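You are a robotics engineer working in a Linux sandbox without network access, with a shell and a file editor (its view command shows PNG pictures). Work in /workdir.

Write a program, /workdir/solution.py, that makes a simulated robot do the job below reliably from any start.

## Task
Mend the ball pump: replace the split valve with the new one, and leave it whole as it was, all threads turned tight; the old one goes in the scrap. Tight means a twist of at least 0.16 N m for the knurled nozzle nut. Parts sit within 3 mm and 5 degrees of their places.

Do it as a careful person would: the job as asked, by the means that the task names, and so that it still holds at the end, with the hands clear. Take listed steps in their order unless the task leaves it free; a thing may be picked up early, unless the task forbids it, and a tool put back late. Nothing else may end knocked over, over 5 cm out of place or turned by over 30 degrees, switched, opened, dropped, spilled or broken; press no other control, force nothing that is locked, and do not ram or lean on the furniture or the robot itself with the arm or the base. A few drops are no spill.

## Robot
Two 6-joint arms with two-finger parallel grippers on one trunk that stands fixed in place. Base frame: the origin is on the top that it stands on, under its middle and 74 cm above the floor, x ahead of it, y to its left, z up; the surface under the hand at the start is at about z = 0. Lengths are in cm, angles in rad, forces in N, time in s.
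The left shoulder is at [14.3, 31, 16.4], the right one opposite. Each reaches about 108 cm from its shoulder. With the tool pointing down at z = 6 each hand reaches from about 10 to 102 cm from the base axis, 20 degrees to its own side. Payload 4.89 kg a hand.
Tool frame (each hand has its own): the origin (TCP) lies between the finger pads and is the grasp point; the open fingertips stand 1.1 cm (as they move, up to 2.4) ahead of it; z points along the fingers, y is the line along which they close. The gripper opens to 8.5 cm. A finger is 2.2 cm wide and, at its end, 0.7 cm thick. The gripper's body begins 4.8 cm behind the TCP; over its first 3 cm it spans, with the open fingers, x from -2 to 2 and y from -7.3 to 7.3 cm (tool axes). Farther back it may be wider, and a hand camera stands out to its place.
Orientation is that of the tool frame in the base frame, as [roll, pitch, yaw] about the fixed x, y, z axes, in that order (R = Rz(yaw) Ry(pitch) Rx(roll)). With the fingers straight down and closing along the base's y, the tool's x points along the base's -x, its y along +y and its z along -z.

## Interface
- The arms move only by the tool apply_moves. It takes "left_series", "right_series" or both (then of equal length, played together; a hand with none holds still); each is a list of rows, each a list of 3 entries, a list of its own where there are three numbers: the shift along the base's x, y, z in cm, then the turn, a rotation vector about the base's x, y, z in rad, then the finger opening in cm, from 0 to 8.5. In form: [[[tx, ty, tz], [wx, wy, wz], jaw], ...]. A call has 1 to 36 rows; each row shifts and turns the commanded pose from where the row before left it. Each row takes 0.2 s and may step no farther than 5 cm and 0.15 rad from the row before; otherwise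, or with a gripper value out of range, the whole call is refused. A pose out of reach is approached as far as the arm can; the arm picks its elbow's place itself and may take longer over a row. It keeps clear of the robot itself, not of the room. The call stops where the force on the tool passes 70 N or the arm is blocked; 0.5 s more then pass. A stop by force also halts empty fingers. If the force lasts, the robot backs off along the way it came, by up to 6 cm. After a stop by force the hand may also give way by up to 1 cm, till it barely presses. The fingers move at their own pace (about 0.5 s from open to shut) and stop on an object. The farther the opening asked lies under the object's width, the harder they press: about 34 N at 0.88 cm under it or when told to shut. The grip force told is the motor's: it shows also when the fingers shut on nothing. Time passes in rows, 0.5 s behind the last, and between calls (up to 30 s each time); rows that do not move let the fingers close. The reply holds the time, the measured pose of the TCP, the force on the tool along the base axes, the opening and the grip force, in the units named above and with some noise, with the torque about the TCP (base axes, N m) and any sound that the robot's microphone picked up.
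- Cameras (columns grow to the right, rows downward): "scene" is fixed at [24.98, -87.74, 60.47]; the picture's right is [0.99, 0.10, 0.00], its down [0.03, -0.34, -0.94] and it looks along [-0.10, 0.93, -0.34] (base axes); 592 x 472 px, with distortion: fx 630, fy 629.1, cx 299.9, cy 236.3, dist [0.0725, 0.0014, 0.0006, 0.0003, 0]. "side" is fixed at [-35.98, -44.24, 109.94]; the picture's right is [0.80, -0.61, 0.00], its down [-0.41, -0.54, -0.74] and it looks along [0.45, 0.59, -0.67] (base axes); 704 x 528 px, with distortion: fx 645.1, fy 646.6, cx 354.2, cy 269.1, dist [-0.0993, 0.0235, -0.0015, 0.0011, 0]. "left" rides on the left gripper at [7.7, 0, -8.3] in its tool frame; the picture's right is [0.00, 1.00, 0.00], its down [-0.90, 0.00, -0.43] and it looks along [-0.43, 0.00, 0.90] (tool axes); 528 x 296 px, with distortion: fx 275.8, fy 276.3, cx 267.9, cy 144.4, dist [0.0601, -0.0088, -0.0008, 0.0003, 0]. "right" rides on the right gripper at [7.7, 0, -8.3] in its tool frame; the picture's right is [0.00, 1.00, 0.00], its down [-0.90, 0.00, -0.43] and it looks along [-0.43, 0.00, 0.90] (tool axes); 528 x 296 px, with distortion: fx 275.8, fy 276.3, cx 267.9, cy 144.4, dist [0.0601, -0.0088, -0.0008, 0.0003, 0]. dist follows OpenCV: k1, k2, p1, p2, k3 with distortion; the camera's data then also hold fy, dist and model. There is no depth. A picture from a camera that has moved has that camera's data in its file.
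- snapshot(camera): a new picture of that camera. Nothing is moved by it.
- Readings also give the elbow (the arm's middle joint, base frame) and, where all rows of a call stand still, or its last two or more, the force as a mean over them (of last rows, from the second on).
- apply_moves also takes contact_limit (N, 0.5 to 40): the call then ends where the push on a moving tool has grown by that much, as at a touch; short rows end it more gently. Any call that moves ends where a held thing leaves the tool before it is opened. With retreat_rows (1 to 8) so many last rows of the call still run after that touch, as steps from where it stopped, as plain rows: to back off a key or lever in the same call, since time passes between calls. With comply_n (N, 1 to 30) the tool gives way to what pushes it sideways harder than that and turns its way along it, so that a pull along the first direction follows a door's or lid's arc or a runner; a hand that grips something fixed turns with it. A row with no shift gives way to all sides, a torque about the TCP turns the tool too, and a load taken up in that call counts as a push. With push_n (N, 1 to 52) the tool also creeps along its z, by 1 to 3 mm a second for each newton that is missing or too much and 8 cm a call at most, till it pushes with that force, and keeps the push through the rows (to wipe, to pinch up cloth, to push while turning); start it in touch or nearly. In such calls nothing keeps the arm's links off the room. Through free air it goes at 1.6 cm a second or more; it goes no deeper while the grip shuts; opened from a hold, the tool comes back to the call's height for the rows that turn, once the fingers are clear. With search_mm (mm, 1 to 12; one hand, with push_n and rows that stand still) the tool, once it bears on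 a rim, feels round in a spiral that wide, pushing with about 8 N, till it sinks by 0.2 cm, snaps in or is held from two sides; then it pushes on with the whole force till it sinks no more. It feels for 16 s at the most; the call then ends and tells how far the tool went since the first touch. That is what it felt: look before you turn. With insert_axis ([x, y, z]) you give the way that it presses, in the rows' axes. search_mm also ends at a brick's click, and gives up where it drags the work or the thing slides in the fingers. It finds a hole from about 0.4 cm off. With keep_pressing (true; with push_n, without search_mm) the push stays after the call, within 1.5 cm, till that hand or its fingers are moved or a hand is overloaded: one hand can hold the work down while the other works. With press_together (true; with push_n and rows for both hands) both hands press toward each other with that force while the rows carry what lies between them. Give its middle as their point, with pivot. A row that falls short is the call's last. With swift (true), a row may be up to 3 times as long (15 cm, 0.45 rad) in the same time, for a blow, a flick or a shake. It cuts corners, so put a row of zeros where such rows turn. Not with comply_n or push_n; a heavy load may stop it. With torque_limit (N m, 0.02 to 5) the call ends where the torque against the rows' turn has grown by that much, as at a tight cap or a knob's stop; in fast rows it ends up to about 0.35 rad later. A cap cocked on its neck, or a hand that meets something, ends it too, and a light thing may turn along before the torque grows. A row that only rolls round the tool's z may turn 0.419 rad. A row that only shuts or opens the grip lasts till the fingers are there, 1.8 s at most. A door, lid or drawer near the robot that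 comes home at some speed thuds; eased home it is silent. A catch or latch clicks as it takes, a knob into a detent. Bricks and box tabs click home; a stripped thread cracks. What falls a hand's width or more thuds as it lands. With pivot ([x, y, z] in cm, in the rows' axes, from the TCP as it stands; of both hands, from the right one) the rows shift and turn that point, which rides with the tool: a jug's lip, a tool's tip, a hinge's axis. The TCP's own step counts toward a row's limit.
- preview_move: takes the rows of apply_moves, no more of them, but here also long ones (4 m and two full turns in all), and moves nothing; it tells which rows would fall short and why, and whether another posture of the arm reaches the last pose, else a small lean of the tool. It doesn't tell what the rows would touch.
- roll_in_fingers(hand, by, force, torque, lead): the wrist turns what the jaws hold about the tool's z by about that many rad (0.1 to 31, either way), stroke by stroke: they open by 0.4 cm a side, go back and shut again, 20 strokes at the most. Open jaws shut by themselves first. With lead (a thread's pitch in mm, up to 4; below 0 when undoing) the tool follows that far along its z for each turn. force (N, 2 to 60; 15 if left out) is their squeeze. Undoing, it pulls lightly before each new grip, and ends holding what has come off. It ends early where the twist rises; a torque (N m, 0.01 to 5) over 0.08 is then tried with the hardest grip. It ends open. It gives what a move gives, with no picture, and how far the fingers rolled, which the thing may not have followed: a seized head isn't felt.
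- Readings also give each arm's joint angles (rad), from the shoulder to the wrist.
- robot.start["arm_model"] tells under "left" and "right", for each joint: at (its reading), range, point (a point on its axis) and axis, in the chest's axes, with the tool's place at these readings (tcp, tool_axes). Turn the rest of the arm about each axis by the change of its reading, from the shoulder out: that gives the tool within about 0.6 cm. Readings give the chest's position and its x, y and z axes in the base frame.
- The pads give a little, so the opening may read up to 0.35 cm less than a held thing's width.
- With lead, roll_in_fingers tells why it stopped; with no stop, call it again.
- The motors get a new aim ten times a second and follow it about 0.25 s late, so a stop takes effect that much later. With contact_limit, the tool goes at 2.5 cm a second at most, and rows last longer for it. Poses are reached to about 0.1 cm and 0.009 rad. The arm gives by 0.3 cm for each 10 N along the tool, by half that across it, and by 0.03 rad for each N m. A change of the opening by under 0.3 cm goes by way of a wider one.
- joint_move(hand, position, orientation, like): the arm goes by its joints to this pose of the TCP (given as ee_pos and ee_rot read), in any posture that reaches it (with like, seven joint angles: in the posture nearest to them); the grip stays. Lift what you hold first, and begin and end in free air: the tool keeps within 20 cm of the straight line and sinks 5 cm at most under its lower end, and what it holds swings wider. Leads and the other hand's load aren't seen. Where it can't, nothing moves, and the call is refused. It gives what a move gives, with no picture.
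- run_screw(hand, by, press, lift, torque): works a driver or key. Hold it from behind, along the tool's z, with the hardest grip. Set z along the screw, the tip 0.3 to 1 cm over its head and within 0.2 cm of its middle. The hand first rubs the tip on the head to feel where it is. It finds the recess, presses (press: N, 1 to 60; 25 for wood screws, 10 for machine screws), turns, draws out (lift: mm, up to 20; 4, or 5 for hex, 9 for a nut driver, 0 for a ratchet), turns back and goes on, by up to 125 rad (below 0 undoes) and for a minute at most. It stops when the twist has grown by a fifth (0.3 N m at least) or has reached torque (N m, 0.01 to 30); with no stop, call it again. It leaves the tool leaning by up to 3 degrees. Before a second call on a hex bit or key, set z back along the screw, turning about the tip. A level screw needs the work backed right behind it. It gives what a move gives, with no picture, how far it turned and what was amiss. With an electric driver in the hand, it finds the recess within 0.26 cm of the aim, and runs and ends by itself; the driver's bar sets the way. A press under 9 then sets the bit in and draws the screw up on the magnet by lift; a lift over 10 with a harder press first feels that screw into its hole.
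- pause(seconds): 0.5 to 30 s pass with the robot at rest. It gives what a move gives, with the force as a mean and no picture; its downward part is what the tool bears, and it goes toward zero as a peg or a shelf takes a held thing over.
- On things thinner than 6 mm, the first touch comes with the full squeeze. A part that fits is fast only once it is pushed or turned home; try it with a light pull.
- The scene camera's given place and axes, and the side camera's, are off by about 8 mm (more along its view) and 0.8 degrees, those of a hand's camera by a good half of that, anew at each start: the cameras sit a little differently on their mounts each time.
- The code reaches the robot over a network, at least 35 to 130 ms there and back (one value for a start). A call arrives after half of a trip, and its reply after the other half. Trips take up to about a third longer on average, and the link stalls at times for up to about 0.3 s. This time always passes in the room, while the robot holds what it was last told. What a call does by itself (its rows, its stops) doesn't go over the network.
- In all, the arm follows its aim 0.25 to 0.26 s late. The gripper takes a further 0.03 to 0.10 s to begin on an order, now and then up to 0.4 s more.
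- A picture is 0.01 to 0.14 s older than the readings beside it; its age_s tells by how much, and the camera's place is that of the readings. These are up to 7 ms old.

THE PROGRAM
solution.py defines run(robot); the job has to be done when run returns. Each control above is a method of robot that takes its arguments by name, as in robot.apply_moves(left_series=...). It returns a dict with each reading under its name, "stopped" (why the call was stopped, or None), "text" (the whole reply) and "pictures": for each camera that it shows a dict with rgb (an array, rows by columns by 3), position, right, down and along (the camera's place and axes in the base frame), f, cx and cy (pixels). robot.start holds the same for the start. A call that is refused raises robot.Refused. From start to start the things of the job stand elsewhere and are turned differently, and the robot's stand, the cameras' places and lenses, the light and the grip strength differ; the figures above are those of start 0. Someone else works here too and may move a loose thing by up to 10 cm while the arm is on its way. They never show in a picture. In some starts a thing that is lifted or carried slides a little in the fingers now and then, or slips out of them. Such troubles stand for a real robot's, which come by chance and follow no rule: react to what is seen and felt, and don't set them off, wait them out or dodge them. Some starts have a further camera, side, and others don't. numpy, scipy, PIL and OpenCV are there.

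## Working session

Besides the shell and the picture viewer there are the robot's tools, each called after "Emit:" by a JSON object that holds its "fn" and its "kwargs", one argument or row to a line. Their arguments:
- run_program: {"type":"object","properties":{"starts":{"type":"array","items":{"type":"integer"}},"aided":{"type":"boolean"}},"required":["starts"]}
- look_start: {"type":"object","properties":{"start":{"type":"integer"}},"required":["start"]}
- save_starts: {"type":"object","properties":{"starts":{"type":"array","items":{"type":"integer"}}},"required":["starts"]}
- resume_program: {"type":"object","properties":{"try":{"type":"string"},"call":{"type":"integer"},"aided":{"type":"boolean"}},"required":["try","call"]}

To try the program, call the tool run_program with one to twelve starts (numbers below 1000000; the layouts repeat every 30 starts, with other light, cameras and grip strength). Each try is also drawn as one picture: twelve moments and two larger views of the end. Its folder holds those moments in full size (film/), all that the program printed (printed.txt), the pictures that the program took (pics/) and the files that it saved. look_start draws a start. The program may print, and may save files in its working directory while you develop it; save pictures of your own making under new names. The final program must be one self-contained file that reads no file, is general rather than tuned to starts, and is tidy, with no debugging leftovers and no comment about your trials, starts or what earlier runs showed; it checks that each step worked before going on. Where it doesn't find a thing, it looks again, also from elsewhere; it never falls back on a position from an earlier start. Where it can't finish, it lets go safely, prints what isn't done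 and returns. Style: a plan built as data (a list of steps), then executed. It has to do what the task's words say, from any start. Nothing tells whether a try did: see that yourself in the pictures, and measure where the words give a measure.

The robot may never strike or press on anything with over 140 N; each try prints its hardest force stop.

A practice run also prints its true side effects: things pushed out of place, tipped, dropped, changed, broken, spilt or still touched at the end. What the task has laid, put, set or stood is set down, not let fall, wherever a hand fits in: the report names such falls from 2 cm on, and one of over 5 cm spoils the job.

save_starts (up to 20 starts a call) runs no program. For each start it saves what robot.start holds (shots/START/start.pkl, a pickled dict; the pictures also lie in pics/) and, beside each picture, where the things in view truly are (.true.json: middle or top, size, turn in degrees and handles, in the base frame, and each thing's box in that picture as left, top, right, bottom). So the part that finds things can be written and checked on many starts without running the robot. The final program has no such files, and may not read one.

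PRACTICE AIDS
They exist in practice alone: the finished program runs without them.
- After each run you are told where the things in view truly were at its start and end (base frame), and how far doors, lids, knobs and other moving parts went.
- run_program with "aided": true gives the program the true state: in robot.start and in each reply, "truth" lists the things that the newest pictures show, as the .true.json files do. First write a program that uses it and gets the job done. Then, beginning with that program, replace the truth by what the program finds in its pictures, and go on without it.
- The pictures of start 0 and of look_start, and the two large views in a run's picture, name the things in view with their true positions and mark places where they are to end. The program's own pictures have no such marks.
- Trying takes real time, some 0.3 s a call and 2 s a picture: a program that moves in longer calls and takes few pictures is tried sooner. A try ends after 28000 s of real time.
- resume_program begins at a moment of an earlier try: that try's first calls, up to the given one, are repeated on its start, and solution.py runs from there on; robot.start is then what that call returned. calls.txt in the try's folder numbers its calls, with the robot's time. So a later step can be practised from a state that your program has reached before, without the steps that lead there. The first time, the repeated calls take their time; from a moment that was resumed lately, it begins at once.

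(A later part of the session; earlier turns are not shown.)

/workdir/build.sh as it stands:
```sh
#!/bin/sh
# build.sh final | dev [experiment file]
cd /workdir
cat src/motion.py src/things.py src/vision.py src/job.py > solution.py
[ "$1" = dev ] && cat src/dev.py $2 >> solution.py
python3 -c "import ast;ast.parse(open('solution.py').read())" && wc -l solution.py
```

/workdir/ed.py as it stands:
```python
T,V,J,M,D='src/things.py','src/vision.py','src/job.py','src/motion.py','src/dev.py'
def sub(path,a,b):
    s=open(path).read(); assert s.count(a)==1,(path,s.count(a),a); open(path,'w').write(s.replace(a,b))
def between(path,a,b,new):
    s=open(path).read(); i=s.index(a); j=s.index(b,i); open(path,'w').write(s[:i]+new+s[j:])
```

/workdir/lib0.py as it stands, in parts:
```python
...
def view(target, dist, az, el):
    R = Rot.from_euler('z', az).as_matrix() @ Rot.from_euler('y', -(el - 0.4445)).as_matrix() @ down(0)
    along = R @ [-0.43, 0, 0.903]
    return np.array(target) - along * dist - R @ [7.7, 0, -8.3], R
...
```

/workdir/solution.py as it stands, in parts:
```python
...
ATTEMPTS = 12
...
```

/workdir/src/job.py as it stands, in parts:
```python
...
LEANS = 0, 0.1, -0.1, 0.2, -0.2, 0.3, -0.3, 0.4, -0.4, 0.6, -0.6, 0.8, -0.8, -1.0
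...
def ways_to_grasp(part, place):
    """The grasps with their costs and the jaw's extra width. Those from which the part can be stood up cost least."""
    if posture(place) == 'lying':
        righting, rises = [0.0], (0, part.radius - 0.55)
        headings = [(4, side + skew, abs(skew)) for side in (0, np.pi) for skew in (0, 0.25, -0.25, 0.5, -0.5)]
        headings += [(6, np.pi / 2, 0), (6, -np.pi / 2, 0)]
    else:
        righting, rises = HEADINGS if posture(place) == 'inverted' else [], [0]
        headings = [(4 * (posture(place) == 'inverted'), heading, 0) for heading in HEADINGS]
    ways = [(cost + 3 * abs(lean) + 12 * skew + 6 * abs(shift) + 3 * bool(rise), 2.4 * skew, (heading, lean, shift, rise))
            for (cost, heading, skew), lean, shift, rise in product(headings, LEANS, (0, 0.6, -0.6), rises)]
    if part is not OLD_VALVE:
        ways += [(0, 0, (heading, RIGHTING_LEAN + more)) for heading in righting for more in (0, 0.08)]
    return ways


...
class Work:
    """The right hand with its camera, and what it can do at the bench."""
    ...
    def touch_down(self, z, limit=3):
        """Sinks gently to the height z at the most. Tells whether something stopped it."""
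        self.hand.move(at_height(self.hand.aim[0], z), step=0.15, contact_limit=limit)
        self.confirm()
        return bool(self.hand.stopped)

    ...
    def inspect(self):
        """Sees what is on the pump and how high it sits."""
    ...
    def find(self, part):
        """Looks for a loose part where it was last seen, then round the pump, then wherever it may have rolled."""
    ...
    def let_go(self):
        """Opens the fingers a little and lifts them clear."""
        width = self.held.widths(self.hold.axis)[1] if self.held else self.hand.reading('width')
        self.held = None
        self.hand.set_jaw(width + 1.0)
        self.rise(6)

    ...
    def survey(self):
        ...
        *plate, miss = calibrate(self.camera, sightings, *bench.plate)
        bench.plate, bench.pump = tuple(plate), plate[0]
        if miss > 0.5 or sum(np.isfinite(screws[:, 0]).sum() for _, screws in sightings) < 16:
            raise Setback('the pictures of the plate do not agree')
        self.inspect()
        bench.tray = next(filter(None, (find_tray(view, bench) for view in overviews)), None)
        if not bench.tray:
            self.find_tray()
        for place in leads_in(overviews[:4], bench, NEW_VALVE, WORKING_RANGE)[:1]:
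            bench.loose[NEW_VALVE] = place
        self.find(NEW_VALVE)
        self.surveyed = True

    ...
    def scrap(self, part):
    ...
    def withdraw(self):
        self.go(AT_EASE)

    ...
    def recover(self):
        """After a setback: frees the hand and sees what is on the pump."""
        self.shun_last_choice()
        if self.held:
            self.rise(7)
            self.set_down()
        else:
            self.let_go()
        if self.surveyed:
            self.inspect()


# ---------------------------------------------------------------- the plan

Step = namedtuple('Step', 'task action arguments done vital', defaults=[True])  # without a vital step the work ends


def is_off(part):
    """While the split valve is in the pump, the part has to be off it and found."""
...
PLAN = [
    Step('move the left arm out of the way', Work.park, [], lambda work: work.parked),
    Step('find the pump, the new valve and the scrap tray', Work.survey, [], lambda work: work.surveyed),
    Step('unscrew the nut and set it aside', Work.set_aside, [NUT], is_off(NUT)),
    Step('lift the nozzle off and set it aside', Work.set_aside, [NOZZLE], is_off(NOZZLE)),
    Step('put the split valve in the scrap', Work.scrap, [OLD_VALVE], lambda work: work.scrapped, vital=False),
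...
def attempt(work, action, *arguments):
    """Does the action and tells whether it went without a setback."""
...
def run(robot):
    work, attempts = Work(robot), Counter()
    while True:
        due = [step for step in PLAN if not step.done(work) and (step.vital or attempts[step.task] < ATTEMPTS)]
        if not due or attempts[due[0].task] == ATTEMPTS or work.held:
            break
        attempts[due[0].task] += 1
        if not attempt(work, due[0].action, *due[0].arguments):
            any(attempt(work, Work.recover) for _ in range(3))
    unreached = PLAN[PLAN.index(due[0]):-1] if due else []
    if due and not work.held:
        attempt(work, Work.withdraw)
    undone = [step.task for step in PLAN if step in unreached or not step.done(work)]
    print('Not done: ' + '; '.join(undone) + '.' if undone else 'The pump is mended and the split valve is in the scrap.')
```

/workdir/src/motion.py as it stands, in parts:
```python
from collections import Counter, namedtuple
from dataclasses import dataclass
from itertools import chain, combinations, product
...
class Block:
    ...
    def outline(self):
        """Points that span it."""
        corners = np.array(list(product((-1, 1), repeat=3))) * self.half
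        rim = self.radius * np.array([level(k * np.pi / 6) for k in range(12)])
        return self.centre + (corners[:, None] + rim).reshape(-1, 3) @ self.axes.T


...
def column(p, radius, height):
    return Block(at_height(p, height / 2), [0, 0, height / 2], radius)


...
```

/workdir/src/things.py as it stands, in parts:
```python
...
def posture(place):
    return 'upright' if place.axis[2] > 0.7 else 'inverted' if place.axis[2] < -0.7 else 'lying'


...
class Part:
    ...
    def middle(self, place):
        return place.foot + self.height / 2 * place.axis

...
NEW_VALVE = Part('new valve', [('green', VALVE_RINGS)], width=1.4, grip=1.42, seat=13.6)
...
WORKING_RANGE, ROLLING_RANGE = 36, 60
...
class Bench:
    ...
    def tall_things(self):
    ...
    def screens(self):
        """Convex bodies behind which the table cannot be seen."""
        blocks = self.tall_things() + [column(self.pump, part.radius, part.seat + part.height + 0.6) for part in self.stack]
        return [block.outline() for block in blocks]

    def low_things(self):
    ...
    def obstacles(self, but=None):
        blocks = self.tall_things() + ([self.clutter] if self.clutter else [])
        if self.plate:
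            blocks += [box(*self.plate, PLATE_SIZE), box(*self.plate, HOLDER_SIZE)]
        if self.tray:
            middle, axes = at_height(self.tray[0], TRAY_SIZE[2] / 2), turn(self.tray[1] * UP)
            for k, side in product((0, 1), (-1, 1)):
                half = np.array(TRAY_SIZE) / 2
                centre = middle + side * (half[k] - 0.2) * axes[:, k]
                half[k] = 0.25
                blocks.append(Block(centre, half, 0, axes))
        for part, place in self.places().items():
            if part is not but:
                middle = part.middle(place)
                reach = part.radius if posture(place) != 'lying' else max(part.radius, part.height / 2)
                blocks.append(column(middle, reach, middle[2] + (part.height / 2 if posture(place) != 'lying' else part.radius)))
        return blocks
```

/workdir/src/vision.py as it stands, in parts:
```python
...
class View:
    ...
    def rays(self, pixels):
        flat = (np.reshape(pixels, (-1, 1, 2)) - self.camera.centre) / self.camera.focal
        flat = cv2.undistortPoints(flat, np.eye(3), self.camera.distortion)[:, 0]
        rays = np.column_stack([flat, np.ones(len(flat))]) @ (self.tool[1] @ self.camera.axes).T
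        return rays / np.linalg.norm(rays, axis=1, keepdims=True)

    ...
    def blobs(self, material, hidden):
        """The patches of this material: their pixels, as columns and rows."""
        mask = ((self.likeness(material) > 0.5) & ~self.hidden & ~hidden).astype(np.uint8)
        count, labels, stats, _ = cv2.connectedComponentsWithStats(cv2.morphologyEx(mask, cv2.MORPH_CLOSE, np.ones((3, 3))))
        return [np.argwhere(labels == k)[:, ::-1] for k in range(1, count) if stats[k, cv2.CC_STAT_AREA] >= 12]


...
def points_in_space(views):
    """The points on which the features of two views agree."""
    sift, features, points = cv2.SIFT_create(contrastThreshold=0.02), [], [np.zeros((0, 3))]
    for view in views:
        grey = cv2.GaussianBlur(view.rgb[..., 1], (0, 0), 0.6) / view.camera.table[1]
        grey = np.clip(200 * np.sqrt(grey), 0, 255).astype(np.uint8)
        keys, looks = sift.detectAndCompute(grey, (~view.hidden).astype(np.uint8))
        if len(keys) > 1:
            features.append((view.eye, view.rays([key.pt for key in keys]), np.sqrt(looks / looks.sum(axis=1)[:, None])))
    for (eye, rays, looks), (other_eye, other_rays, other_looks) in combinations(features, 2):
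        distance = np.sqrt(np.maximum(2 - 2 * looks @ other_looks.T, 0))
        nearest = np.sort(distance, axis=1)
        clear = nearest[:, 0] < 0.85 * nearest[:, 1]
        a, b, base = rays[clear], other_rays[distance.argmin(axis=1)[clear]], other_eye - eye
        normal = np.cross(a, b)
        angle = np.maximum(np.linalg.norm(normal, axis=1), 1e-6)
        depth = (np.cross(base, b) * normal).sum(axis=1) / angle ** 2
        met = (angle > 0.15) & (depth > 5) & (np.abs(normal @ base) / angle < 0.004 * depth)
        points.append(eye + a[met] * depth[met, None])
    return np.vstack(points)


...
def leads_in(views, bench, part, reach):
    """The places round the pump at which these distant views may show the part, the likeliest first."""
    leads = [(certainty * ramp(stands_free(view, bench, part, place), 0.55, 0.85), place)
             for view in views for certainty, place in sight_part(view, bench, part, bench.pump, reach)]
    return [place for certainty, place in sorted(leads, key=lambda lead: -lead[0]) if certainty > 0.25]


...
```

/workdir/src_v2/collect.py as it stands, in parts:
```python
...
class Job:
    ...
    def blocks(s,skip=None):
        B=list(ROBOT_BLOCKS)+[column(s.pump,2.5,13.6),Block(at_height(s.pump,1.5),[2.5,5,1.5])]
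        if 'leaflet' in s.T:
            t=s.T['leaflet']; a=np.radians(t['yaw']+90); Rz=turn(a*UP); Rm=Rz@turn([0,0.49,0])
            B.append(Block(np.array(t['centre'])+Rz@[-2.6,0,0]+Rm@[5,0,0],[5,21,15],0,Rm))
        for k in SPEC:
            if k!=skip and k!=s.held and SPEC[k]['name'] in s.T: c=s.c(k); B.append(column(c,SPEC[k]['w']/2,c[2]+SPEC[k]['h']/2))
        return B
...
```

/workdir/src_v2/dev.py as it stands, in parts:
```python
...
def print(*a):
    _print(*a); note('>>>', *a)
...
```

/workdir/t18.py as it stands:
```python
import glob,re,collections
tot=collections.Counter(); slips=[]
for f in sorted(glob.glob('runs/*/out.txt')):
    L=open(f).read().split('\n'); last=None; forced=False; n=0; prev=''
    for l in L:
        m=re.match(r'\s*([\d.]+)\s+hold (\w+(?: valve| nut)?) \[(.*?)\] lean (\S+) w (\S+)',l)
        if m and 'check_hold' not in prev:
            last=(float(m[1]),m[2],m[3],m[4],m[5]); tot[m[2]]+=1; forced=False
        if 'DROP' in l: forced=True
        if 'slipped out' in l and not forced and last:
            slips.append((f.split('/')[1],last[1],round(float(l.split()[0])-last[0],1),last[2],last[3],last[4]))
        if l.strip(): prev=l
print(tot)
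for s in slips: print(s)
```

Emit:
{"fn": "resume_program", "kwargs": {
  "try": "023_start23",
  "call": 165,
  "aided": true
}}

```text
start 23: the program ran to its end; ended at 1738 s after 670 calls; force stops 0; side effects: none; picture: runs/024_start23/film.png
truly, at the start (base frame, cm): valve middle [22.7, 25.0, 1.2], turned 161.0 degrees; pump nozzle middle [17.0, 20.0, 17.3], turned -90.0 degrees; knurled nozzle nut middle [17.0, 20.0, 14.8], turned -90.0 degrees; scrap top [17.9, 37.5, 0.4], turned -96.0 degrees; ream of paper middle [-5.0, 84.8, 38.3], turned 2.0 degrees; wiring chart middle [51.4, -45.0, 13.3], turned -90.0 degrees; insulating tape middle [53.0, -12.0, 1.0], turned -90.0 degrees
truly, at the end (base frame, cm): valve middle [16.9, 20.0, 14.8], turned 146.0 degrees; pump nozzle middle [18.3, 5.5, 4.3], turned -108.0 degrees; knurled nozzle nut middle [17.8, 5.6, 0.9], turned -171.0 degrees; split valve middle [18.9, 37.6, 1.6], turned 1.0 degrees; scrap top [17.9, 37.5, 0.4], turned -96.0 degrees; ream of paper middle [-5.0, 84.8, 38.3], turned 2.0 degrees; leaflet middle [40.4, 24.3, 13.3], turned -84.0 degrees; insulating tape middle [53.0, -12.0, 1.0], turned -90.0 degrees
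Setback: the new valve is nowhere to be seen.
Setback: the new valve is nowhere to be seen.
Setback: the new valve is nowhere to be seen.
Setback: the new valve is nowhere to be seen.
Setback: the new valve is nowhere to be seen.
Setback: the new valve is nowhere to be seen.
Setback: the new valve is nowhere to be seen.
Setback: the new valve is nowhere to be seen.
Setback: the new valve is nowhere to be seen.
Setback: the new valve is nowhere to be seen.
Setback: the new valve is nowhere to be seen.
Setback: the new valve is nowhere to be seen.
Not done: find the pump, the new valve and the scrap tray; unscrew the nut and set it aside; lift the nozzle off and set it aside; put the split valve in the scrap; put the new valve in; put the nozzle back; put the nut back; turn the nut tight; see that the split valve is still in the scrap.
```

Emit:
{"fn": "run_program", "kwargs": {
  "starts": [130,131,132,133,134,135,136,137,138,139,140,141]
}}

```text
start 130: the program ran to its end; ended at 546 s after 209 calls; force stops 0; side effects: none; picture: runs/025_start130/film.png
truly, at the start (base frame, cm): valve middle [24.3, 27.1, 1.2], turned -25.0 degrees; pump nozzle middle [17.0, 20.0, 17.3], turned -90.0 degrees; knurled nozzle nut middle [17.0, 20.0, 14.8], turned -90.0 degrees; scrap top [20.6, 39.6, 0.4], turned -84.0 degrees; ream of paper middle [-5.0, 84.8, 38.3], turned 2.0 degrees; wiring chart middle [51.4, -45.0, 13.3], turned -90.0 degrees; insulating tape middle [53.0, -12.0, 1.0], turned -90.0 degrees
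truly, at the end (base frame, cm): valve middle [17.0, 20.0, 14.8], turned -23.0 degrees; pump nozzle middle [17.0, 20.0, 17.3], turned -95.0 degrees; knurled nozzle nut middle [17.0, 20.0, 14.8], turned -152.0 degrees; split valve middle [21.7, 39.8, 1.6], turned 29.0 degrees; scrap top [20.6, 39.6, 0.4], turned -84.0 degrees; ream of paper middle [-5.0, 84.8, 38.3], turned 2.0 degrees; leaflet middle [42.0, 25.5, 13.3], turned -84.0 degrees; insulating tape middle [53.0, -12.0, 1.0], turned -90.0 degrees
The pump is mended and the split valve is in the scrap.

start 131: the program ran to its end; ended at 688 s after 303 calls; force stops 0; side effects: none; picture: runs/025_start131/film.png
truly, at the start (base frame, cm): valve middle [21.9, 9.8, 1.2], turned -103.0 degrees; pump nozzle middle [17.0, 20.0, 17.3], turned -90.0 degrees; knurled nozzle nut middle [17.0, 20.0, 14.8], turned -90.0 degrees; scrap top [2.5, 19.2, 0.4], turned -167.0 degrees; leaflet middle [38.1, 21.3, 13.3], turned -99.0 degrees; pump body middle [17.0, 20.0, 7.9], turned -90.0 degrees; insulating tape middle [53.0, -12.0, 1.0], turned -90.0 degrees
truly, at the end (base frame, cm): valve middle [17.0, 20.0, 14.8], turned -94.0 degrees; pump nozzle middle [17.0, 20.0, 17.3], turned 158.0 degrees; knurled nozzle nut middle [17.0, 20.0, 14.8], turned -150.0 degrees; split valve middle [2.2, 20.5, 1.6], turned -87.0 degrees; scrap top [2.5, 19.2, 0.4], turned -167.0 degrees; leaflet middle [38.1, 21.3, 13.3], turned -99.0 degrees; insulating tape middle [53.0, -12.0, 1.0], turned -90.0 degrees
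Setback: the nozzle has slipped out of the fingers.
The pump is mended and the split valve is in the scrap.

start 132: the program ran to its end; ended at 545 s after 203 calls; force stops 0; side effects: none; picture: runs/025_start132/film.png
truly, at the start (base frame, cm): valve middle [13.6, 29.4, 1.2], turned -168.0 degrees; pump nozzle middle [17.0, 20.0, 17.3], turned -90.0 degrees; knurled nozzle nut middle [17.0, 20.0, 14.8], turned -90.0 degrees; scrap top [2.0, 23.8, 0.4], turned 89.0 degrees; leaflet middle [37.9, 22.2, 13.3], turned -97.0 degrees; insulating tape middle [53.0, -12.0, 1.0], turned -90.0 degrees; pump body middle [17.0, 20.0, 7.9], turned -90.0 degrees
truly, at the end (base frame, cm): valve middle [17.0, 20.0, 14.8], turned 107.0 degrees; pump nozzle middle [17.0, 20.0, 17.3], turned -90.0 degrees; knurled nozzle nut middle [17.0, 20.0, 14.8], turned -142.0 degrees; split valve middle [2.0, 23.9, 1.6], turned -105.0 degrees; scrap top [2.0, 23.8, 0.4], turned 89.0 degrees; leaflet middle [37.9, 22.2, 13.3], turned -97.0 degrees; insulating tape middle [53.0, -12.0, 1.0], turned -90.0 degrees
The pump is mended and the split valve is in the scrap.

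start 133: the program ran to its end; ended at 557 s after 216 calls; force stops 0; side effects: none; picture: runs/025_start133/film.png
truly, at the start (base frame, cm): valve middle [26.7, 14.1, 1.2], turned 161.0 degrees; pump nozzle middle [17.0, 20.0, 17.3], turned -90.0 degrees; knurled nozzle nut middle [17.0, 20.0, 14.8], turned -90.0 degrees; scrap top [23.4, 38.0, 0.4], turned -92.0 degrees; leaflet middle [41.0, 18.0, 13.3], turned -89.0 degrees; pump body middle [17.0, 20.0, 7.9], turned -90.0 degrees
truly, at the end (base frame, cm): valve middle [17.0, 20.0, 14.8], turned 157.0 degrees; pump nozzle middle [17.0, 20.0, 17.3], turned -89.0 degrees; knurled nozzle nut middle [17.0, 20.0, 14.8], turned -176.0 degrees; split valve middle [23.4, 38.2, 1.6], turned -88.0 degrees; scrap top [23.4, 38.0, 0.4], turned -92.0 degrees; leaflet middle [41.0, 18.0, 13.3], turned -89.0 degrees; insulating tape middle [53.0, -12.0, 1.0], turned -90.0 degrees
Setback: the nozzle nut has slipped out of the fingers.
The pump is mended and the split valve is in the scrap.

start 134: the program ran to its end; ended at 569 s after 206 calls; force stops 0; side effects: none; picture: runs/025_start134/film.png
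truly, at the start (base frame, cm): valve middle [9.6, 10.0, 1.2], turned -57.0 degrees; pump nozzle middle [17.0, 20.0, 17.3], turned -90.0 degrees; knurled nozzle nut middle [17.0, 20.0, 14.8], turned -90.0 degrees; wiring chart middle [51.4, -45.0, 13.3], turned -90.0 degrees; insulating tape middle [53.0, -12.0, 1.0], turned -90.0 degrees; yellow plug middle [18.9, -28.2, 0.7], turned -90.0 degrees; yellow plug middle [18.9, -22.8, 0.7], turned -90.0 degrees; blue plug middle [18.9, -35.8, 0.7], turned -90.0 degrees
truly, at the end (base frame, cm): valve middle [17.0, 20.0, 14.8], turned -88.0 degrees; pump nozzle middle [17.0, 20.0, 17.3], turned -64.0 degrees; knurled nozzle nut middle [17.0, 20.0, 14.8], turned -144.0 degrees; split valve middle [20.6, 41.7, 1.6], turned -30.0 degrees; scrap top [20.6, 41.6, 0.4], turned -85.0 degrees; leaflet middle [39.9, 25.6, 13.3], turned -90.0 degrees; insulating tape middle [53.0, -12.0, 1.0], turned -90.0 degrees
The pump is mended and the split valve is in the scrap.

start 135: the program ran to its end; ended at 535 s after 203 calls; force stops 0; side effects: none; picture: runs/025_start135/film.png
truly, at the start (base frame, cm): valve middle [4.1, 23.5, 1.2], turned 10.0 degrees; pump nozzle middle [17.0, 20.0, 17.3], turned -90.0 degrees; knurled nozzle nut middle [17.0, 20.0, 14.8], turned -90.0 degrees; scrap top [17.4, 34.8, 0.4], turned -90.0 degrees; wiring chart middle [51.4, -45.0, 13.3], turned -90.0 degrees; insulating tape middle [53.0, -12.0, 1.0], turned -90.0 degrees
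truly, at the end (base frame, cm): valve middle [17.0, 20.0, 14.8], turned 10.0 degrees; pump nozzle middle [17.0, 20.0, 17.3], turned -90.0 degrees; knurled nozzle nut middle [17.0, 20.0, 14.8], turned -151.0 degrees; split valve middle [17.1, 34.7, 1.6], turned 27.0 degrees; scrap top [17.4, 34.8, 0.4], turned -90.0 degrees; leaflet middle [46.5, 19.0, 13.3], turned -82.0 degrees; insulating tape middle [53.0, -12.0, 1.0], turned -90.0 degrees
The pump is mended and the split valve is in the scrap.

start 136: the program ran to its end; ended at 544 s after 205 calls; force stops 0; side effects: none; picture: runs/025_start136/film.png
truly, at the start (base frame, cm): valve middle [8.9, 17.7, 1.2], turned -157.0 degrees; pump nozzle middle [17.0, 25.0, 17.3], turned -90.0 degrees; knurled nozzle nut middle [17.0, 25.0, 14.8], turned -90.0 degrees; scrap top [23.7, 40.6, 0.4], turned -94.0 degrees; leaflet middle [42.9, 30.7, 13.3], turned -83.0 degrees; insulating tape middle [53.0, -7.0, 1.0], turned -90.0 degrees; pump body middle [17.0, 25.0, 7.9], turned -90.0 degrees
truly, at the end (base frame, cm): valve middle [17.0, 25.0, 14.8], turned -154.0 degrees; pump nozzle middle [17.0, 25.0, 17.3], turned -84.0 degrees; knurled nozzle nut middle [17.0, 25.0, 14.8], turned -154.0 degrees; split valve middle [23.9, 40.9, 1.6], turned -93.0 degrees; scrap top [23.7, 40.7, 0.4], turned -94.0 degrees; insulating tape middle [53.0, -7.0, 1.0], turned -90.0 degrees
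The pump is mended and the split valve is in the scrap.

start 137: the program ran to its end; ended at 538 s after 203 calls; force stops 0; side effects: none; picture: runs/025_start137/film.png
truly, at the start (base frame, cm): valve middle [5.7, 12.4, 1.2], turned -56.0 degrees; pump nozzle middle [17.0, 20.0, 17.3], turned -90.0 degrees; knurled nozzle nut middle [17.0, 20.0, 14.8], turned -90.0 degrees; scrap top [22.9, 35.7, 0.4], turned -108.0 degrees; leaflet middle [47.4, 20.5, 13.3], turned -97.0 degrees; pump body middle [17.0, 20.0, 7.9], turned -90.0 degrees; insulating tape middle [53.0, -12.0, 1.0], turned -90.0 degrees; scrap tray middle [22.9, 35.7, 1.4], turned -108.0 degrees
truly, at the end (base frame, cm): valve middle [17.0, 20.0, 14.8], turned -14.0 degrees; pump nozzle middle [17.0, 20.0, 17.3], turned -95.0 degrees; knurled nozzle nut middle [17.0, 20.0, 14.8], turned -151.0 degrees; split valve middle [23.0, 35.8, 1.6], turned -89.0 degrees; scrap top [22.9, 35.7, 0.4], turned -108.0 degrees; leaflet middle [47.4, 20.5, 13.3], turned -97.0 degrees; insulating tape middle [53.0, -12.0, 1.0], turned -90.0 degrees
The pump is mended and the split valve is in the scrap.

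start 138: the program ran to its end; ended at 887 s after 393 calls; force stops 0; side effects: none; picture: runs/025_start138/film.png
truly, at the start (base frame, cm): valve middle [4.9, 9.3, 1.2], turned 131.0 degrees; pump nozzle middle [17.0, 20.0, 17.3], turned -90.0 degrees; knurled nozzle nut middle [17.0, 20.0, 14.8], turned -90.0 degrees; scrap top [19.3, 38.6, 0.4], turned -89.0 degrees; wiring chart middle [51.4, -45.0, 13.3], turned -90.0 degrees; insulating tape middle [53.0, -12.0, 1.0], turned -90.0 degrees; leaflet middle [43.6, 16.7, 13.3], turned -70.0 degrees; scrap tray middle [19.3, 38.6, 1.4], turned -89.0 degrees
truly, at the end (base frame, cm): valve middle [17.0, 20.0, 14.8], turned -49.0 degrees; pump nozzle middle [17.0, 20.0, 17.3], turned -113.0 degrees; knurled nozzle nut middle [17.0, 20.0, 14.8], turned -160.0 degrees; split valve middle [19.1, 39.2, 1.6], turned -46.0 degrees; scrap top [19.3, 38.6, 0.4], turned -89.0 degrees; leaflet middle [43.6, 16.7, 13.3], turned -70.0 degrees; insulating tape middle [53.0, -12.0, 1.0], turned -90.0 degrees
Setback: the nozzle nut has slipped out of the fingers.
Setback: the nozzle has slipped out of the fingers.
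Setback: the nozzle has slipped out of the fingers.
The pump is mended and the split valve is in the scrap.

start 139: the program ran to its end; ended at 547 s after 204 calls; force stops 0; side effects: none; picture: runs/025_start139/film.png
truly, at the start (base frame, cm): valve middle [17.2, 29.5, 1.2], turned 77.0 degrees; pump nozzle middle [17.0, 20.0, 17.3], turned -90.0 degrees; knurled nozzle nut middle [17.0, 20.0, 14.8], turned -90.0 degrees; scrap top [2.2, 21.9, 0.4], turned 76.0 degrees; leaflet middle [49.3, 14.5, 13.3], turned -88.0 degrees; insulating tape middle [53.0, -12.0, 1.0], turned -90.0 degrees
truly, at the end (base frame, cm): valve middle [17.0, 20.0, 14.8], turned 108.0 degrees; pump nozzle middle [17.0, 20.0, 17.3], turned -92.0 degrees; knurled nozzle nut middle [17.0, 20.0, 14.8], turned -140.0 degrees; split valve middle [2.3, 22.0, 1.6], turned -89.0 degrees; scrap top [2.2, 21.9, 0.4], turned 76.0 degrees; leaflet middle [49.3, 14.5, 13.3], turned -88.0 degrees; insulating tape middle [53.0, -12.0, 1.0], turned -90.0 degrees
The pump is mended and the split valve is in the scrap.

start 140: the program ran to its end; ended at 749 s after 325 calls; force stops 0; side effects: none; picture: runs/025_start140/film.png
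truly, at the start (base frame, cm): valve middle [3.5, 24.7, 1.2], turned -157.0 degrees; pump nozzle middle [17.0, 20.0, 17.3], turned -90.0 degrees; knurled nozzle nut middle [17.0, 20.0, 14.8], turned -90.0 degrees; leaflet middle [46.7, 26.6, 13.3], turned -95.0 degrees; scrap tray middle [27.2, 35.3, 1.4], turned -83.0 degrees; insulating tape middle [53.0, -12.0, 1.0], turned -90.0 degrees
truly, at the end (base frame, cm): valve middle [17.0, 20.0, 14.8], turned -149.0 degrees; pump nozzle middle [17.0, 20.0, 17.3], turned -91.0 degrees; knurled nozzle nut middle [17.0, 20.0, 14.8], turned -99.0 degrees; split valve middle [27.4, 35.3, 1.6], turned -110.0 degrees; scrap top [27.2, 35.3, 0.4], turned -83.0 degrees; insulating tape middle [53.0, -12.0, 1.0], turned -90.0 degrees; leaflet middle [46.7, 26.6, 13.3], turned -95.0 degrees
Setback: the nozzle nut has slipped out of the fingers.
The pump is mended and the split valve is in the scrap.

start 141: the program ran to its end; ended at 575 s after 219 calls; force stops 0; side effects: none; picture: runs/025_start141/film.png
truly, at the start (base frame, cm): valve middle [11.2, 8.8, 1.2], turned -138.0 degrees; pump nozzle middle [17.0, 20.0, 17.3], turned -90.0 degrees; knurled nozzle nut middle [17.0, 20.0, 14.8], turned -90.0 degrees; scrap top [25.7, 37.2, 0.4], turned -76.0 degrees; leaflet middle [44.4, 22.8, 13.3], turned -86.0 degrees; pump body middle [17.0, 20.0, 7.9], turned -90.0 degrees; scrap tray middle [25.7, 37.2, 1.4], turned -76.0 degrees; insulating tape middle [53.0, -12.0, 1.0], turned -90.0 degrees
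truly, at the end (base frame, cm): pump nozzle middle [17.0, 20.0, 17.3], turned -101.0 degrees; knurled nozzle nut middle [17.0, 20.0, 14.8], turned -175.0 degrees; split valve middle [25.8, 37.3, 1.6], turned -82.0 degrees; scrap top [25.7, 37.2, 0.4], turned -76.0 degrees; leaflet middle [44.4, 22.8, 13.3], turned -86.0 degrees; insulating tape middle [53.0, -12.0, 1.0], turned -90.0 degrees
Setback: the nozzle has slipped out of the fingers.
The pump is mended and the split valve is in the scrap.
```

```bash
cd /workdir && cat > e16.py <<'EOF'
from ed import *
sub(J, '''        for place in leads_in(overviews[:4], bench, NEW_VALVE, WORKING_RANGE)[:1]:
            bench.loose[NEW_VALVE] = place
        self.find(NEW_VALVE)
''', '''        if NEW_VALVE not in bench.stack:
            for place in leads_in(overviews[:4], bench, NEW_VALVE, WORKING_RANGE)[:1]:
                bench.loose[NEW_VALVE] = place
            self.find(NEW_VALVE)
''')
EOF
grep -q "if NEW_VALVE not in bench.stack" src/job.py || python3 e16.py; ./build.sh dev; python3 t18.py | grep -E "025|Counter"; for s in 131 133 138 140 141; do echo == $s; grep -E "STEP|>>>|FOLLOW|leads_in (.*)nozzle|  hold" runs/025_start$s/out.txt | grep -B1 -A5 -E "slipped" | cut -c1-130 | grep -v "^--"; done
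```

```text
1719 solution.py
Counter({'nozzle': 193, 'nozzle nut': 192, 'new valve': 158, 'split valve': 82})
('025_start131', 'nozzle', 2.5, '0.03 0.   2.82', '0.00', '1.9')
('025_start133', 'nozzle nut', 6.9, '-0.05  0.    2.67', '0.00', '3.33')
('025_start138', 'nozzle nut', 7.1, ' 0.06 -0.    2.76', '0.00', '3.32')
('025_start138', 'nozzle', 4.8, ' 0.02 -0.    2.86', '-0.00', '1.93')
('025_start138', 'nozzle', 3.0, '0.06 0.   2.84', '-0.00', '1.93')
('025_start140', 'nozzle nut', 7.0, ' 0.03 -0.    2.63', '-0.01', '3.34')
('025_start141', 'nozzle', 1.3, ' 0.13 -0.    2.85', '-0.00', '1.91')
== 131
 343.6     hold nozzle [0.03 0.   2.82] lean 0.00 w 1.9 err 
 346.1 >>> Setback: the nozzle has slipped out of the fingers.
 353.7 STEP put the nozzle back
 359.9       leads_in  nozzle 36 -> [Place([21.81 -5.93  1.15] [ 0.98  0.15 -0.11])] (1.3s)
 386.9     hold nozzle [0.94 0.   1.15] lean 2.48 w 2.3 err 
 404.2     hold nozzle [0.94 0.   1.15] lean 2.48 w 2.3 err 
 430.2     hold nozzle [ 1.5  -0.    1.42] lean 1.68 w 1.91 err 
== 133
 204.9       hold nozzle nut [-0.05  0.    2.67] lean 0.00 w 3.33 err 
 211.8 >>> Setback: the nozzle nut has slipped out of the fingers.
 219.9 STEP unscrew the nut and set it aside
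 226.9     leads_in  nozzle nut 36 -> [Place([18.56  3.97  0.  ] [0. 0. 1.])] (1.4s)
 238.6 STEP lift the nozzle off and set it aside
 249.0     hold nozzle [-0.05  0.    2.91] lean -0.00 w 1.9 err 
 257.2     hold nozzle [-0.05  0.    3.16] lean -0.00 w 1.9 err 
== 138
 214.2 FOLLOW FAILED right [19.1   6.03  8.76] stopped in row 19 (right hand): the held thing left the tool; the commanded pose is
 214.2 >>> Setback: the nozzle nut has slipped out of the fingers.
 221.1 STEP unscrew the nut and set it aside
 228.0     leads_in  nozzle nut 36 -> [Place([19.34  7.58  0.  ] [0. 0. 1.])] (1.2s)
 239.4 STEP lift the nozzle off and set it aside
 249.1     hold nozzle [-0.01  0.    2.93] lean 0.00 w 1.94 err 
 256.9     hold nozzle [-0.01  0.    2.91] lean 0.00 w 1.94 err 
 573.4 FOLLOW FAILED right [18.94 -1.94 21.73] stopped in row 8 (right hand): the held thing left the tool; the commanded pose is 
 573.4 >>> Setback: the nozzle has slipped out of the fingers.
 579.8 STEP put the nozzle back
 586.1       leads_in  nozzle 36 -> [Place([20.12 -3.23  0.  ] [0. 0. 1.])] (1.2s)
 609.1     hold nozzle [0.06 0.   2.84] lean -0.00 w 1.93 err 
 612.1 FOLLOW FAILED right [19.85 -3.32 10.86] stopped in row 5 (right hand): the held thing left the tool; the commanded pose is 
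 612.1 >>> Setback: the nozzle has slipped out of the fingers.
 619.5 STEP put the nozzle back
 625.7       leads_in  nozzle 36 -> [Place([20.8  -2.21  1.15] [ 0.48  0.87 -0.11])] (1.0s)
 648.0     hold nozzle [0.76 0.   2.99] lean 0.89 w 1.92 err 
 657.5     hold nozzle [0.76 0.   2.99] lean 0.89 w 1.92 err 
 687.3     hold nozzle [-0.03  0.    2.91] lean -0.00 w 1.94 err 
== 140
 203.0       hold nozzle nut [ 0.03 -0.    2.63] lean -0.01 w 3.34 err 
 210.0 >>> Setback: the nozzle nut has slipped out of the fingers.
 216.9 STEP unscrew the nut and set it aside
 223.7     leads_in  nozzle nut 36 -> [Place([18.07  5.91  0.  ] [0. 0. 1.])] (0.8s)
 234.4 STEP lift the nozzle off and set it aside
 243.9     hold nozzle [0.11 0.   2.88] lean -0.00 w 1.91 err 
 252.1     hold nozzle [0.11 0.   4.31] lean -0.00 w 1.86 err 
== 141
 234.7     hold nozzle [ 0.13 -0.    2.85] lean -0.00 w 1.91 err 
 236.0 >>> Setback: the nozzle has slipped out of the fingers.
 241.6 STEP lift the nozzle off and set it aside
 251.7     hold nozzle [0.02 0.   2.85] lean -0.00 w 1.89 err 
 260.0     hold nozzle [0.02 0.   2.85] lean -0.00 w 1.89 err 
 273.2 STEP put the split valve in the scrap
 286.2     hold split valve [ 0.03 -0.    3.73] lean -0.00 w 1.38 err 
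```

Emit:
{"fn": "resume_program", "kwargs": {
  "try": "023_start23",
  "call": 165,
  "aided": true
}}

```text
start 23: the program ran to its end; ended at 926 s after 221 calls; force stops 0; side effects: none; picture: runs/026_start23/film.png
truly, at the start (base frame, cm): valve middle [22.7, 25.0, 1.2], turned 161.0 degrees; pump nozzle middle [17.0, 20.0, 17.3], turned -90.0 degrees; knurled nozzle nut middle [17.0, 20.0, 14.8], turned -90.0 degrees; scrap top [17.9, 37.5, 0.4], turned -96.0 degrees; ream of paper middle [-5.0, 84.8, 38.3], turned 2.0 degrees; wiring chart middle [51.4, -45.0, 13.3], turned -90.0 degrees; insulating tape middle [53.0, -12.0, 1.0], turned -90.0 degrees
truly, at the end (base frame, cm): valve middle [17.0, 20.0, 14.8], turned 147.0 degrees; pump nozzle middle [17.0, 20.0, 17.3], turned -98.0 degrees; knurled nozzle nut middle [17.0, 20.0, 14.8], turned -146.0 degrees; split valve middle [18.0, 37.6, 1.6], turned 16.0 degrees; scrap top [17.9, 37.6, 0.4], turned -96.0 degrees; ream of paper middle [-5.0, 84.8, 38.3], turned 2.0 degrees; leaflet middle [40.4, 24.3, 13.3], turned -84.0 degrees; insulating tape middle [53.0, -12.0, 1.0], turned -90.0 degrees
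The pump is mended and the split valve is in the scrap.
```

View /workdir/runs/025_start138/film.png

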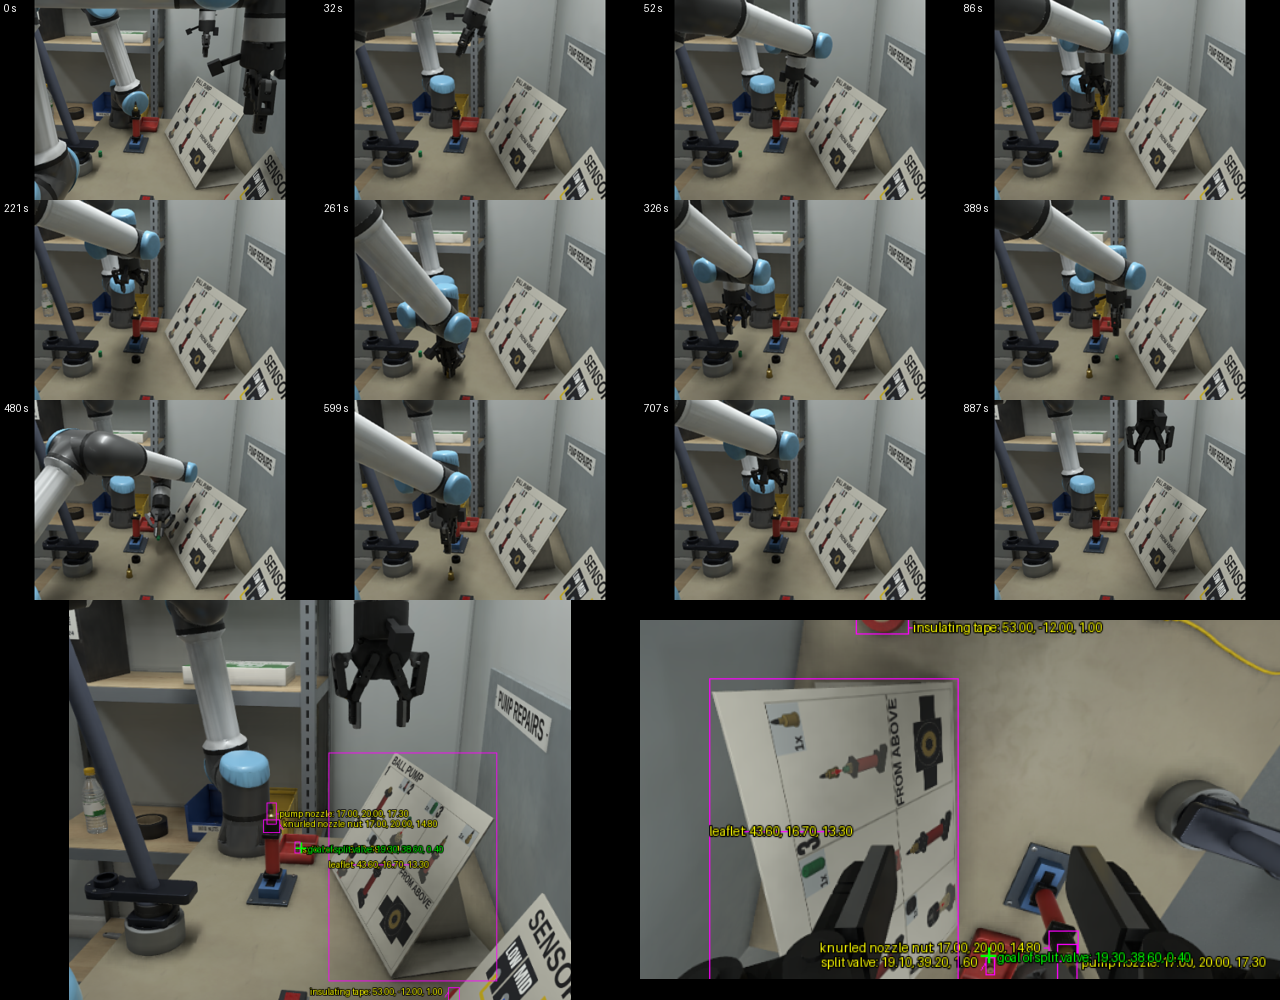

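```bash
cd /workdir && cat src/motion.py src/things.py src/vision.py src/job.py > /tmp/final.py && awk 'length>120{print FILENAME": "FNR": "length}' src/motion.py src/things.py src/vision.py src/job.py; python3 -m pyflakes /tmp/final.py 2>&1 | head; python3 - <<'EOF'
import re,ast
s=open('/tmp/final.py').read(); t=ast.parse(s)
names=set()
for n in ast.walk(t):
    if isinstance(n,(ast.FunctionDef,ast.ClassDef)): names.add(n.name)
    if isinstance(n,ast.Name) and isinstance(n.ctx,ast.Store): names.add(n.id)
    if isinstance(n,ast.Attribute) and isinstance(n.ctx,ast.Store): names.add(n.attr)
    if isinstance(n,ast.alias): names.add(n.asname or n.name)
print([n for n in names if len(re.findall(r'\b'+n+r'\b',s))<2])
EOF
```

```text
src/things.py: 191: 124
src/things.py: 214: 129
src/vision.py: 136: 124
src/vision.py: 257: 121
src/job.py: 43: 122
src/job.py: 712: 122
python3.13: No module named pyflakes
['run']
```

```bash
cd /workdir && awk '/STEP put the new valve/{f=1} f{print; n++} n>34{exit}' runs/025_start138/out.txt | cut -c1-170; for s in 130 131 132 133 134 135 136 137 139 140 141; do echo -n "$s: "; grep -c "hold new valve" runs/025_start$s/out.txt; done | tr '\n' ' '
```

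```text
 313.5 STEP put the new valve in
 313.5   pick_up new valve
 313.5     find new valve
 313.5       choose cost 0.00 heading -2.62 lean 0.02 jaw 6.0 room 2.4
 322.5       PIC 26 look_at<look_closely [ 5.18  8.91 13.33]
 322.5       sight_part  new valve [4.93 9.36 1.2 ] 12 -> [[0.8192637, Place([4.85 9.34 0.  ] [0. 0. 1.])]] (0.3s)
 322.5       choose cost 0.76 heading -3.67 lean 0.02 jaw 6.0 room 2.0
 326.4       PIC 27 look_at<look_closely [ 4.66  8.8  13.31]
 326.4       sight_part  new valve [4.85 9.34 1.2 ] 12 -> [[0.7886639, Place([4.91 9.35 0.  ] [0. 0. 1.])]] (0.2s)
 326.4       shows_dimple Place([4.85 9.34 0.  ] [0. 0. 1.]) -> True (0.0s)
 326.4     choose cost 0.90 heading 1.31 lean -0.30 jaw 3.2 room 2.5
 331.5     PIC 28 pick_up<g [ 5.77 12.25 11.31]
 331.5     check_place  new valve Place([4.91 9.35 0.  ] [0. 0. 1.]) -> Place([4.87 9.33 0.  ] [0. 0. 1.]) (0.0s)
 333.0     PIC 29 pick_up<g [ 5.29 10.83  6.67]
 333.0     check_place  new valve Place([4.87 9.33 0.  ] [0. 0. 1.]) -> None (0.1s)
 334.7     find new valve
 334.7       choose cost 0.00 heading -2.62 lean 0.02 jaw 6.0 room 2.4
 341.1       PIC 30 look_at<look_closely [ 5.17  8.85 13.25]
 341.1       sight_part  new valve [4.87 9.33 1.2 ] 12 -> [[0.87298197, Place([10.5   6.28  0.7 ] [ 0.86 -0.51  0.  ])]] (0.2s)
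 341.1       choose cost 0.76 heading -3.67 lean 0.02 jaw 6.0 room 3.2
 345.1       PIC 31 look_at<look_closely [11.32  5.29 13.18]
 345.1       sight_part  new valve [11.54  5.66  0.7 ] 12 -> [[0.89002407, Place([12.54  5.    0.7 ] [-0.87  0.5   0.  ])]] (0.2s)
 345.1     choose cost 5.20 heading -0.52 lean -0.40 jaw 3.2 room 2.5
 354.4     PIC 32 pick_up<g [15.08  3.69 10.13]
 354.4     check_place  new valve Place([12.54  5.    0.7 ] [-0.87  0.5   0.  ]) -> Place([12.48  4.97  0.7 ] [-0.86  0.51  0.  ]) (0.1s)
 355.9     PIC 33 pick_up<g [13.37  4.45  5.8 ]
 355.9     check_place  new valve Place([12.48  4.97  0.7 ] [-0.86  0.51  0.  ]) -> Place([12.48  4.98  0.7 ] [-0.87  0.5   0.  ]) (0.1s)
 360.1     hold new valve [-1.26  0.    1.81] lean -1.97 w 1.38 err 
 362.6   set_down
 362.6     choose cost 0.00 heading -4.45 lean -0.40 jaw 3.2 room 2.2
 373.6     PIC 34 check_hold<g [26.82 10.66  8.81]
 373.6     hold new valve [-1.26  0.    1.91] lean -1.97 w 1.38 err 
 373.6     is_bare [27.    9.96  0.  ] [#] -> True (0.0s)
 373.6     lower [26.8  10.71  2.95] #
 378.2       touch True [26.8  10.76  2.94] foot [26.7  11.16  0.69]
130: 2 131: 2 132: 2 133: 2 134: 2 135: 2 136: 2 137: 2 139: 2 140: 2 141: 2 
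```

```bash
cd /workdir && cat > e17.py <<'EOF'
from ed import *
sub(M, 'from collections import Counter, namedtuple\n', '''"""Mends the ball pump: nut and nozzle off, split valve into the scrap, new valve in, nozzle on, nut tight.

The right arm does the work and its camera the seeing; the left arm only gets out of the way. The camera is
calibrated on the screws of the pump's plate, and things are found by matching painted models of them with its
pictures. PLAN, at the end, lists the steps, each with the check that tells whether it is done.
Lengths are in cm, angles in rad, forces in N.
"""
from collections import Counter, namedtuple
''')
sub(T, '''        blocks = self.tall_things() + [column(self.pump, part.radius, part.seat + part.height + 0.6) for part in self.stack]
        return [block.outline() for block in blocks]
''', '''        mounted = [column(self.pump, part.radius, part.seat + part.height + 0.6) for part in self.stack]
        return [block.outline() for block in self.tall_things() + mounted]
''')
sub(T, '''                middle = part.middle(place)
                reach = part.radius if posture(place) != 'lying' else max(part.radius, part.height / 2)
                blocks.append(column(middle, reach, middle[2] + (part.height / 2 if posture(place) != 'lying' else part.radius)))
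''', '''                middle, across, up = part.middle(place), part.radius, part.height / 2
                if posture(place) == 'lying':
                    across, up = max(across, up), across
                blocks.append(column(middle, across, middle[2] + up))
''')
sub(V, '''        count, labels, stats, _ = cv2.connectedComponentsWithStats(cv2.morphologyEx(mask, cv2.MORPH_CLOSE, np.ones((3, 3))))
''', '''        mask = cv2.morphologyEx(mask, cv2.MORPH_CLOSE, np.ones((3, 3)))
        count, labels, stats, _ = cv2.connectedComponentsWithStats(mask)
''')
sub(V, '''            features.append((view.eye, view.rays([key.pt for key in keys]), np.sqrt(looks / looks.sum(axis=1)[:, None])))
''', '''            looks = np.sqrt(looks / looks.sum(axis=1)[:, None])
            features.append((view.eye, view.rays([key.pt for key in keys]), looks))
''')
sub(J, '''    ways = [(cost + 3 * abs(lean) + 12 * skew + 6 * abs(shift) + 3 * bool(rise), 2.4 * skew, (heading, lean, shift, rise))
            for (cost, heading, skew), lean, shift, rise in product(headings, LEANS, (0, 0.6, -0.6), rises)]
''', '''    ways = []
    for (cost, heading, skew), lean, shift, rise in product(headings, LEANS, (0, 0.6, -0.6), rises):
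        cost += 3 * abs(lean) + 12 * skew + 6 * abs(shift) + 3 * bool(rise)
        ways.append((cost, 2.4 * skew, (heading, lean, shift, rise)))
''')
sub(J, '''        if self.surveyed:
            self.inspect()
''', '''        if self.surveyed:
            self.inspect()

    def give_up(self):
        """Lowers what is still held onto whatever is under it, and takes the hand away."""
        if self.held:
            self.touch_down(0)
            self.let_go()
        self.withdraw()
''')
between(J, '''    unreached = PLAN[''', '''split valve is in the scrap.')''', '''    if not due:
        unreached = []
    else:
        unreached = PLAN[PLAN.index(due[0]):-1]
        any(attempt(work, Work.give_up) for _ in range(2))
    undone = [step.task for step in PLAN if step in unreached or not step.done(work)]
    print(f'Not done: {"; ".join(undone)}.' if undone else 'The pump is mended and the ''')
EOF
python3 e17.py && tail -42 src/job.py
```

```text
    Step('move the left arm out of the way', Work.park, [], lambda work: work.parked),
    Step('find the pump, the new valve and the scrap tray', Work.survey, [], lambda work: work.surveyed),
    Step('unscrew the nut and set it aside', Work.set_aside, [NUT], is_off(NUT)),
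    Step('lift the nozzle off and set it aside', Work.set_aside, [NOZZLE], is_off(NOZZLE)),
    Step('put the split valve in the scrap', Work.scrap, [OLD_VALVE], lambda work: work.scrapped, vital=False),
    Step('put the new valve in', Work.seat, [NEW_VALVE], is_seated(NEW_VALVE)),
    Step('put the nozzle back', Work.seat, [NOZZLE], is_seated(NOZZLE)),
    Step('put the nut back', Work.seat, [NUT], is_seated(NUT)),
    Step('turn the nut tight', Work.tighten, [NUT], lambda work: work.tight),
    Step('see that the split valve is still in the scrap', Work.check_scrap, [], lambda work: work.scrap_checked,
         vital=False),
    Step('take the hand away', Work.withdraw, [], Work.is_away),
]
ATTEMPTS = 12


def attempt(work, action, *arguments):
    """Does the action and tells whether it went without a setback."""
    try:
        action(work, *arguments)
        return True
    except (Setback, work.robot.Refused, cv2.error, ValueError) as setback:
        print(f'Setback: {setback}.')
        return False


def run(robot):
    work, attempts = Work(robot), Counter()
    while True:
        due = [step for step in PLAN if not step.done(work) and (step.vital or attempts[step.task] < ATTEMPTS)]
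        if not due or attempts[due[0].task] == ATTEMPTS or work.held:
            break
        attempts[due[0].task] += 1
        if not attempt(work, due[0].action, *due[0].arguments):
            any(attempt(work, Work.recover) for _ in range(3))
    if not due:
        unreached = []
    else:
        unreached = PLAN[PLAN.index(due[0]):-1]
        any(attempt(work, Work.give_up) for _ in range(2))
    undone = [step.task for step in PLAN if step in unreached or not step.done(work)]
    print(f'Not done: {"; ".join(undone)}.' if undone else 'The pump is mended and the split valve is in the scrap.')
```

```bash
cd /workdir && python3 - <<'EOF'
from ed import *
s=open(J).read(); i=s.index('def attempt(work')
s=s[:i]+'''def attempt(work, action, arguments=(), times=1):
    """Tries the action up to so many times, until it goes without a setback. Tells whether it did."""
    for _ in range(times):
        try:
            action(work, *arguments)
            return True
        except (Setback, work.robot.Refused, cv2.error, ValueError) as setback:
            print(f'Setback: {setback}.')
    return False


def execute(work, plan):
    """Always goes on with the first step that is not done. Returns the steps that it has not got through."""
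    attempts = Counter()
    while True:
        due = [step for step in plan if not step.done(work) and (step.vital or attempts[step.task] < ATTEMPTS)]
        if not due:
            return []
        step = due[0]
        if attempts[step.task] == ATTEMPTS or work.held:
            attempt(work, Work.give_up, times=2)
            return plan[plan.index(step):-1]
        attempts[step.task] += 1
        if not attempt(work, step.action, step.arguments):
            attempt(work, Work.recover, times=3)


def run(robot):
    work = Work(robot)
    left_over = execute(work, PLAN)
    undone = '; '.join(step.task for step in PLAN if step in left_over or not step.done(work))
    print(f'Not done: {undone}.' if undone else 'The pump is mended and the split valve is in the scrap.')
'''
open(J,'w').write(s)
EOF
./build.sh final && awk 'length>120{print FNR": "length}' solution.py; python3 -c "import solution" ; grep -n "open(\|pickle\|truth" solution.py
```

```text
1679 solution.py
```

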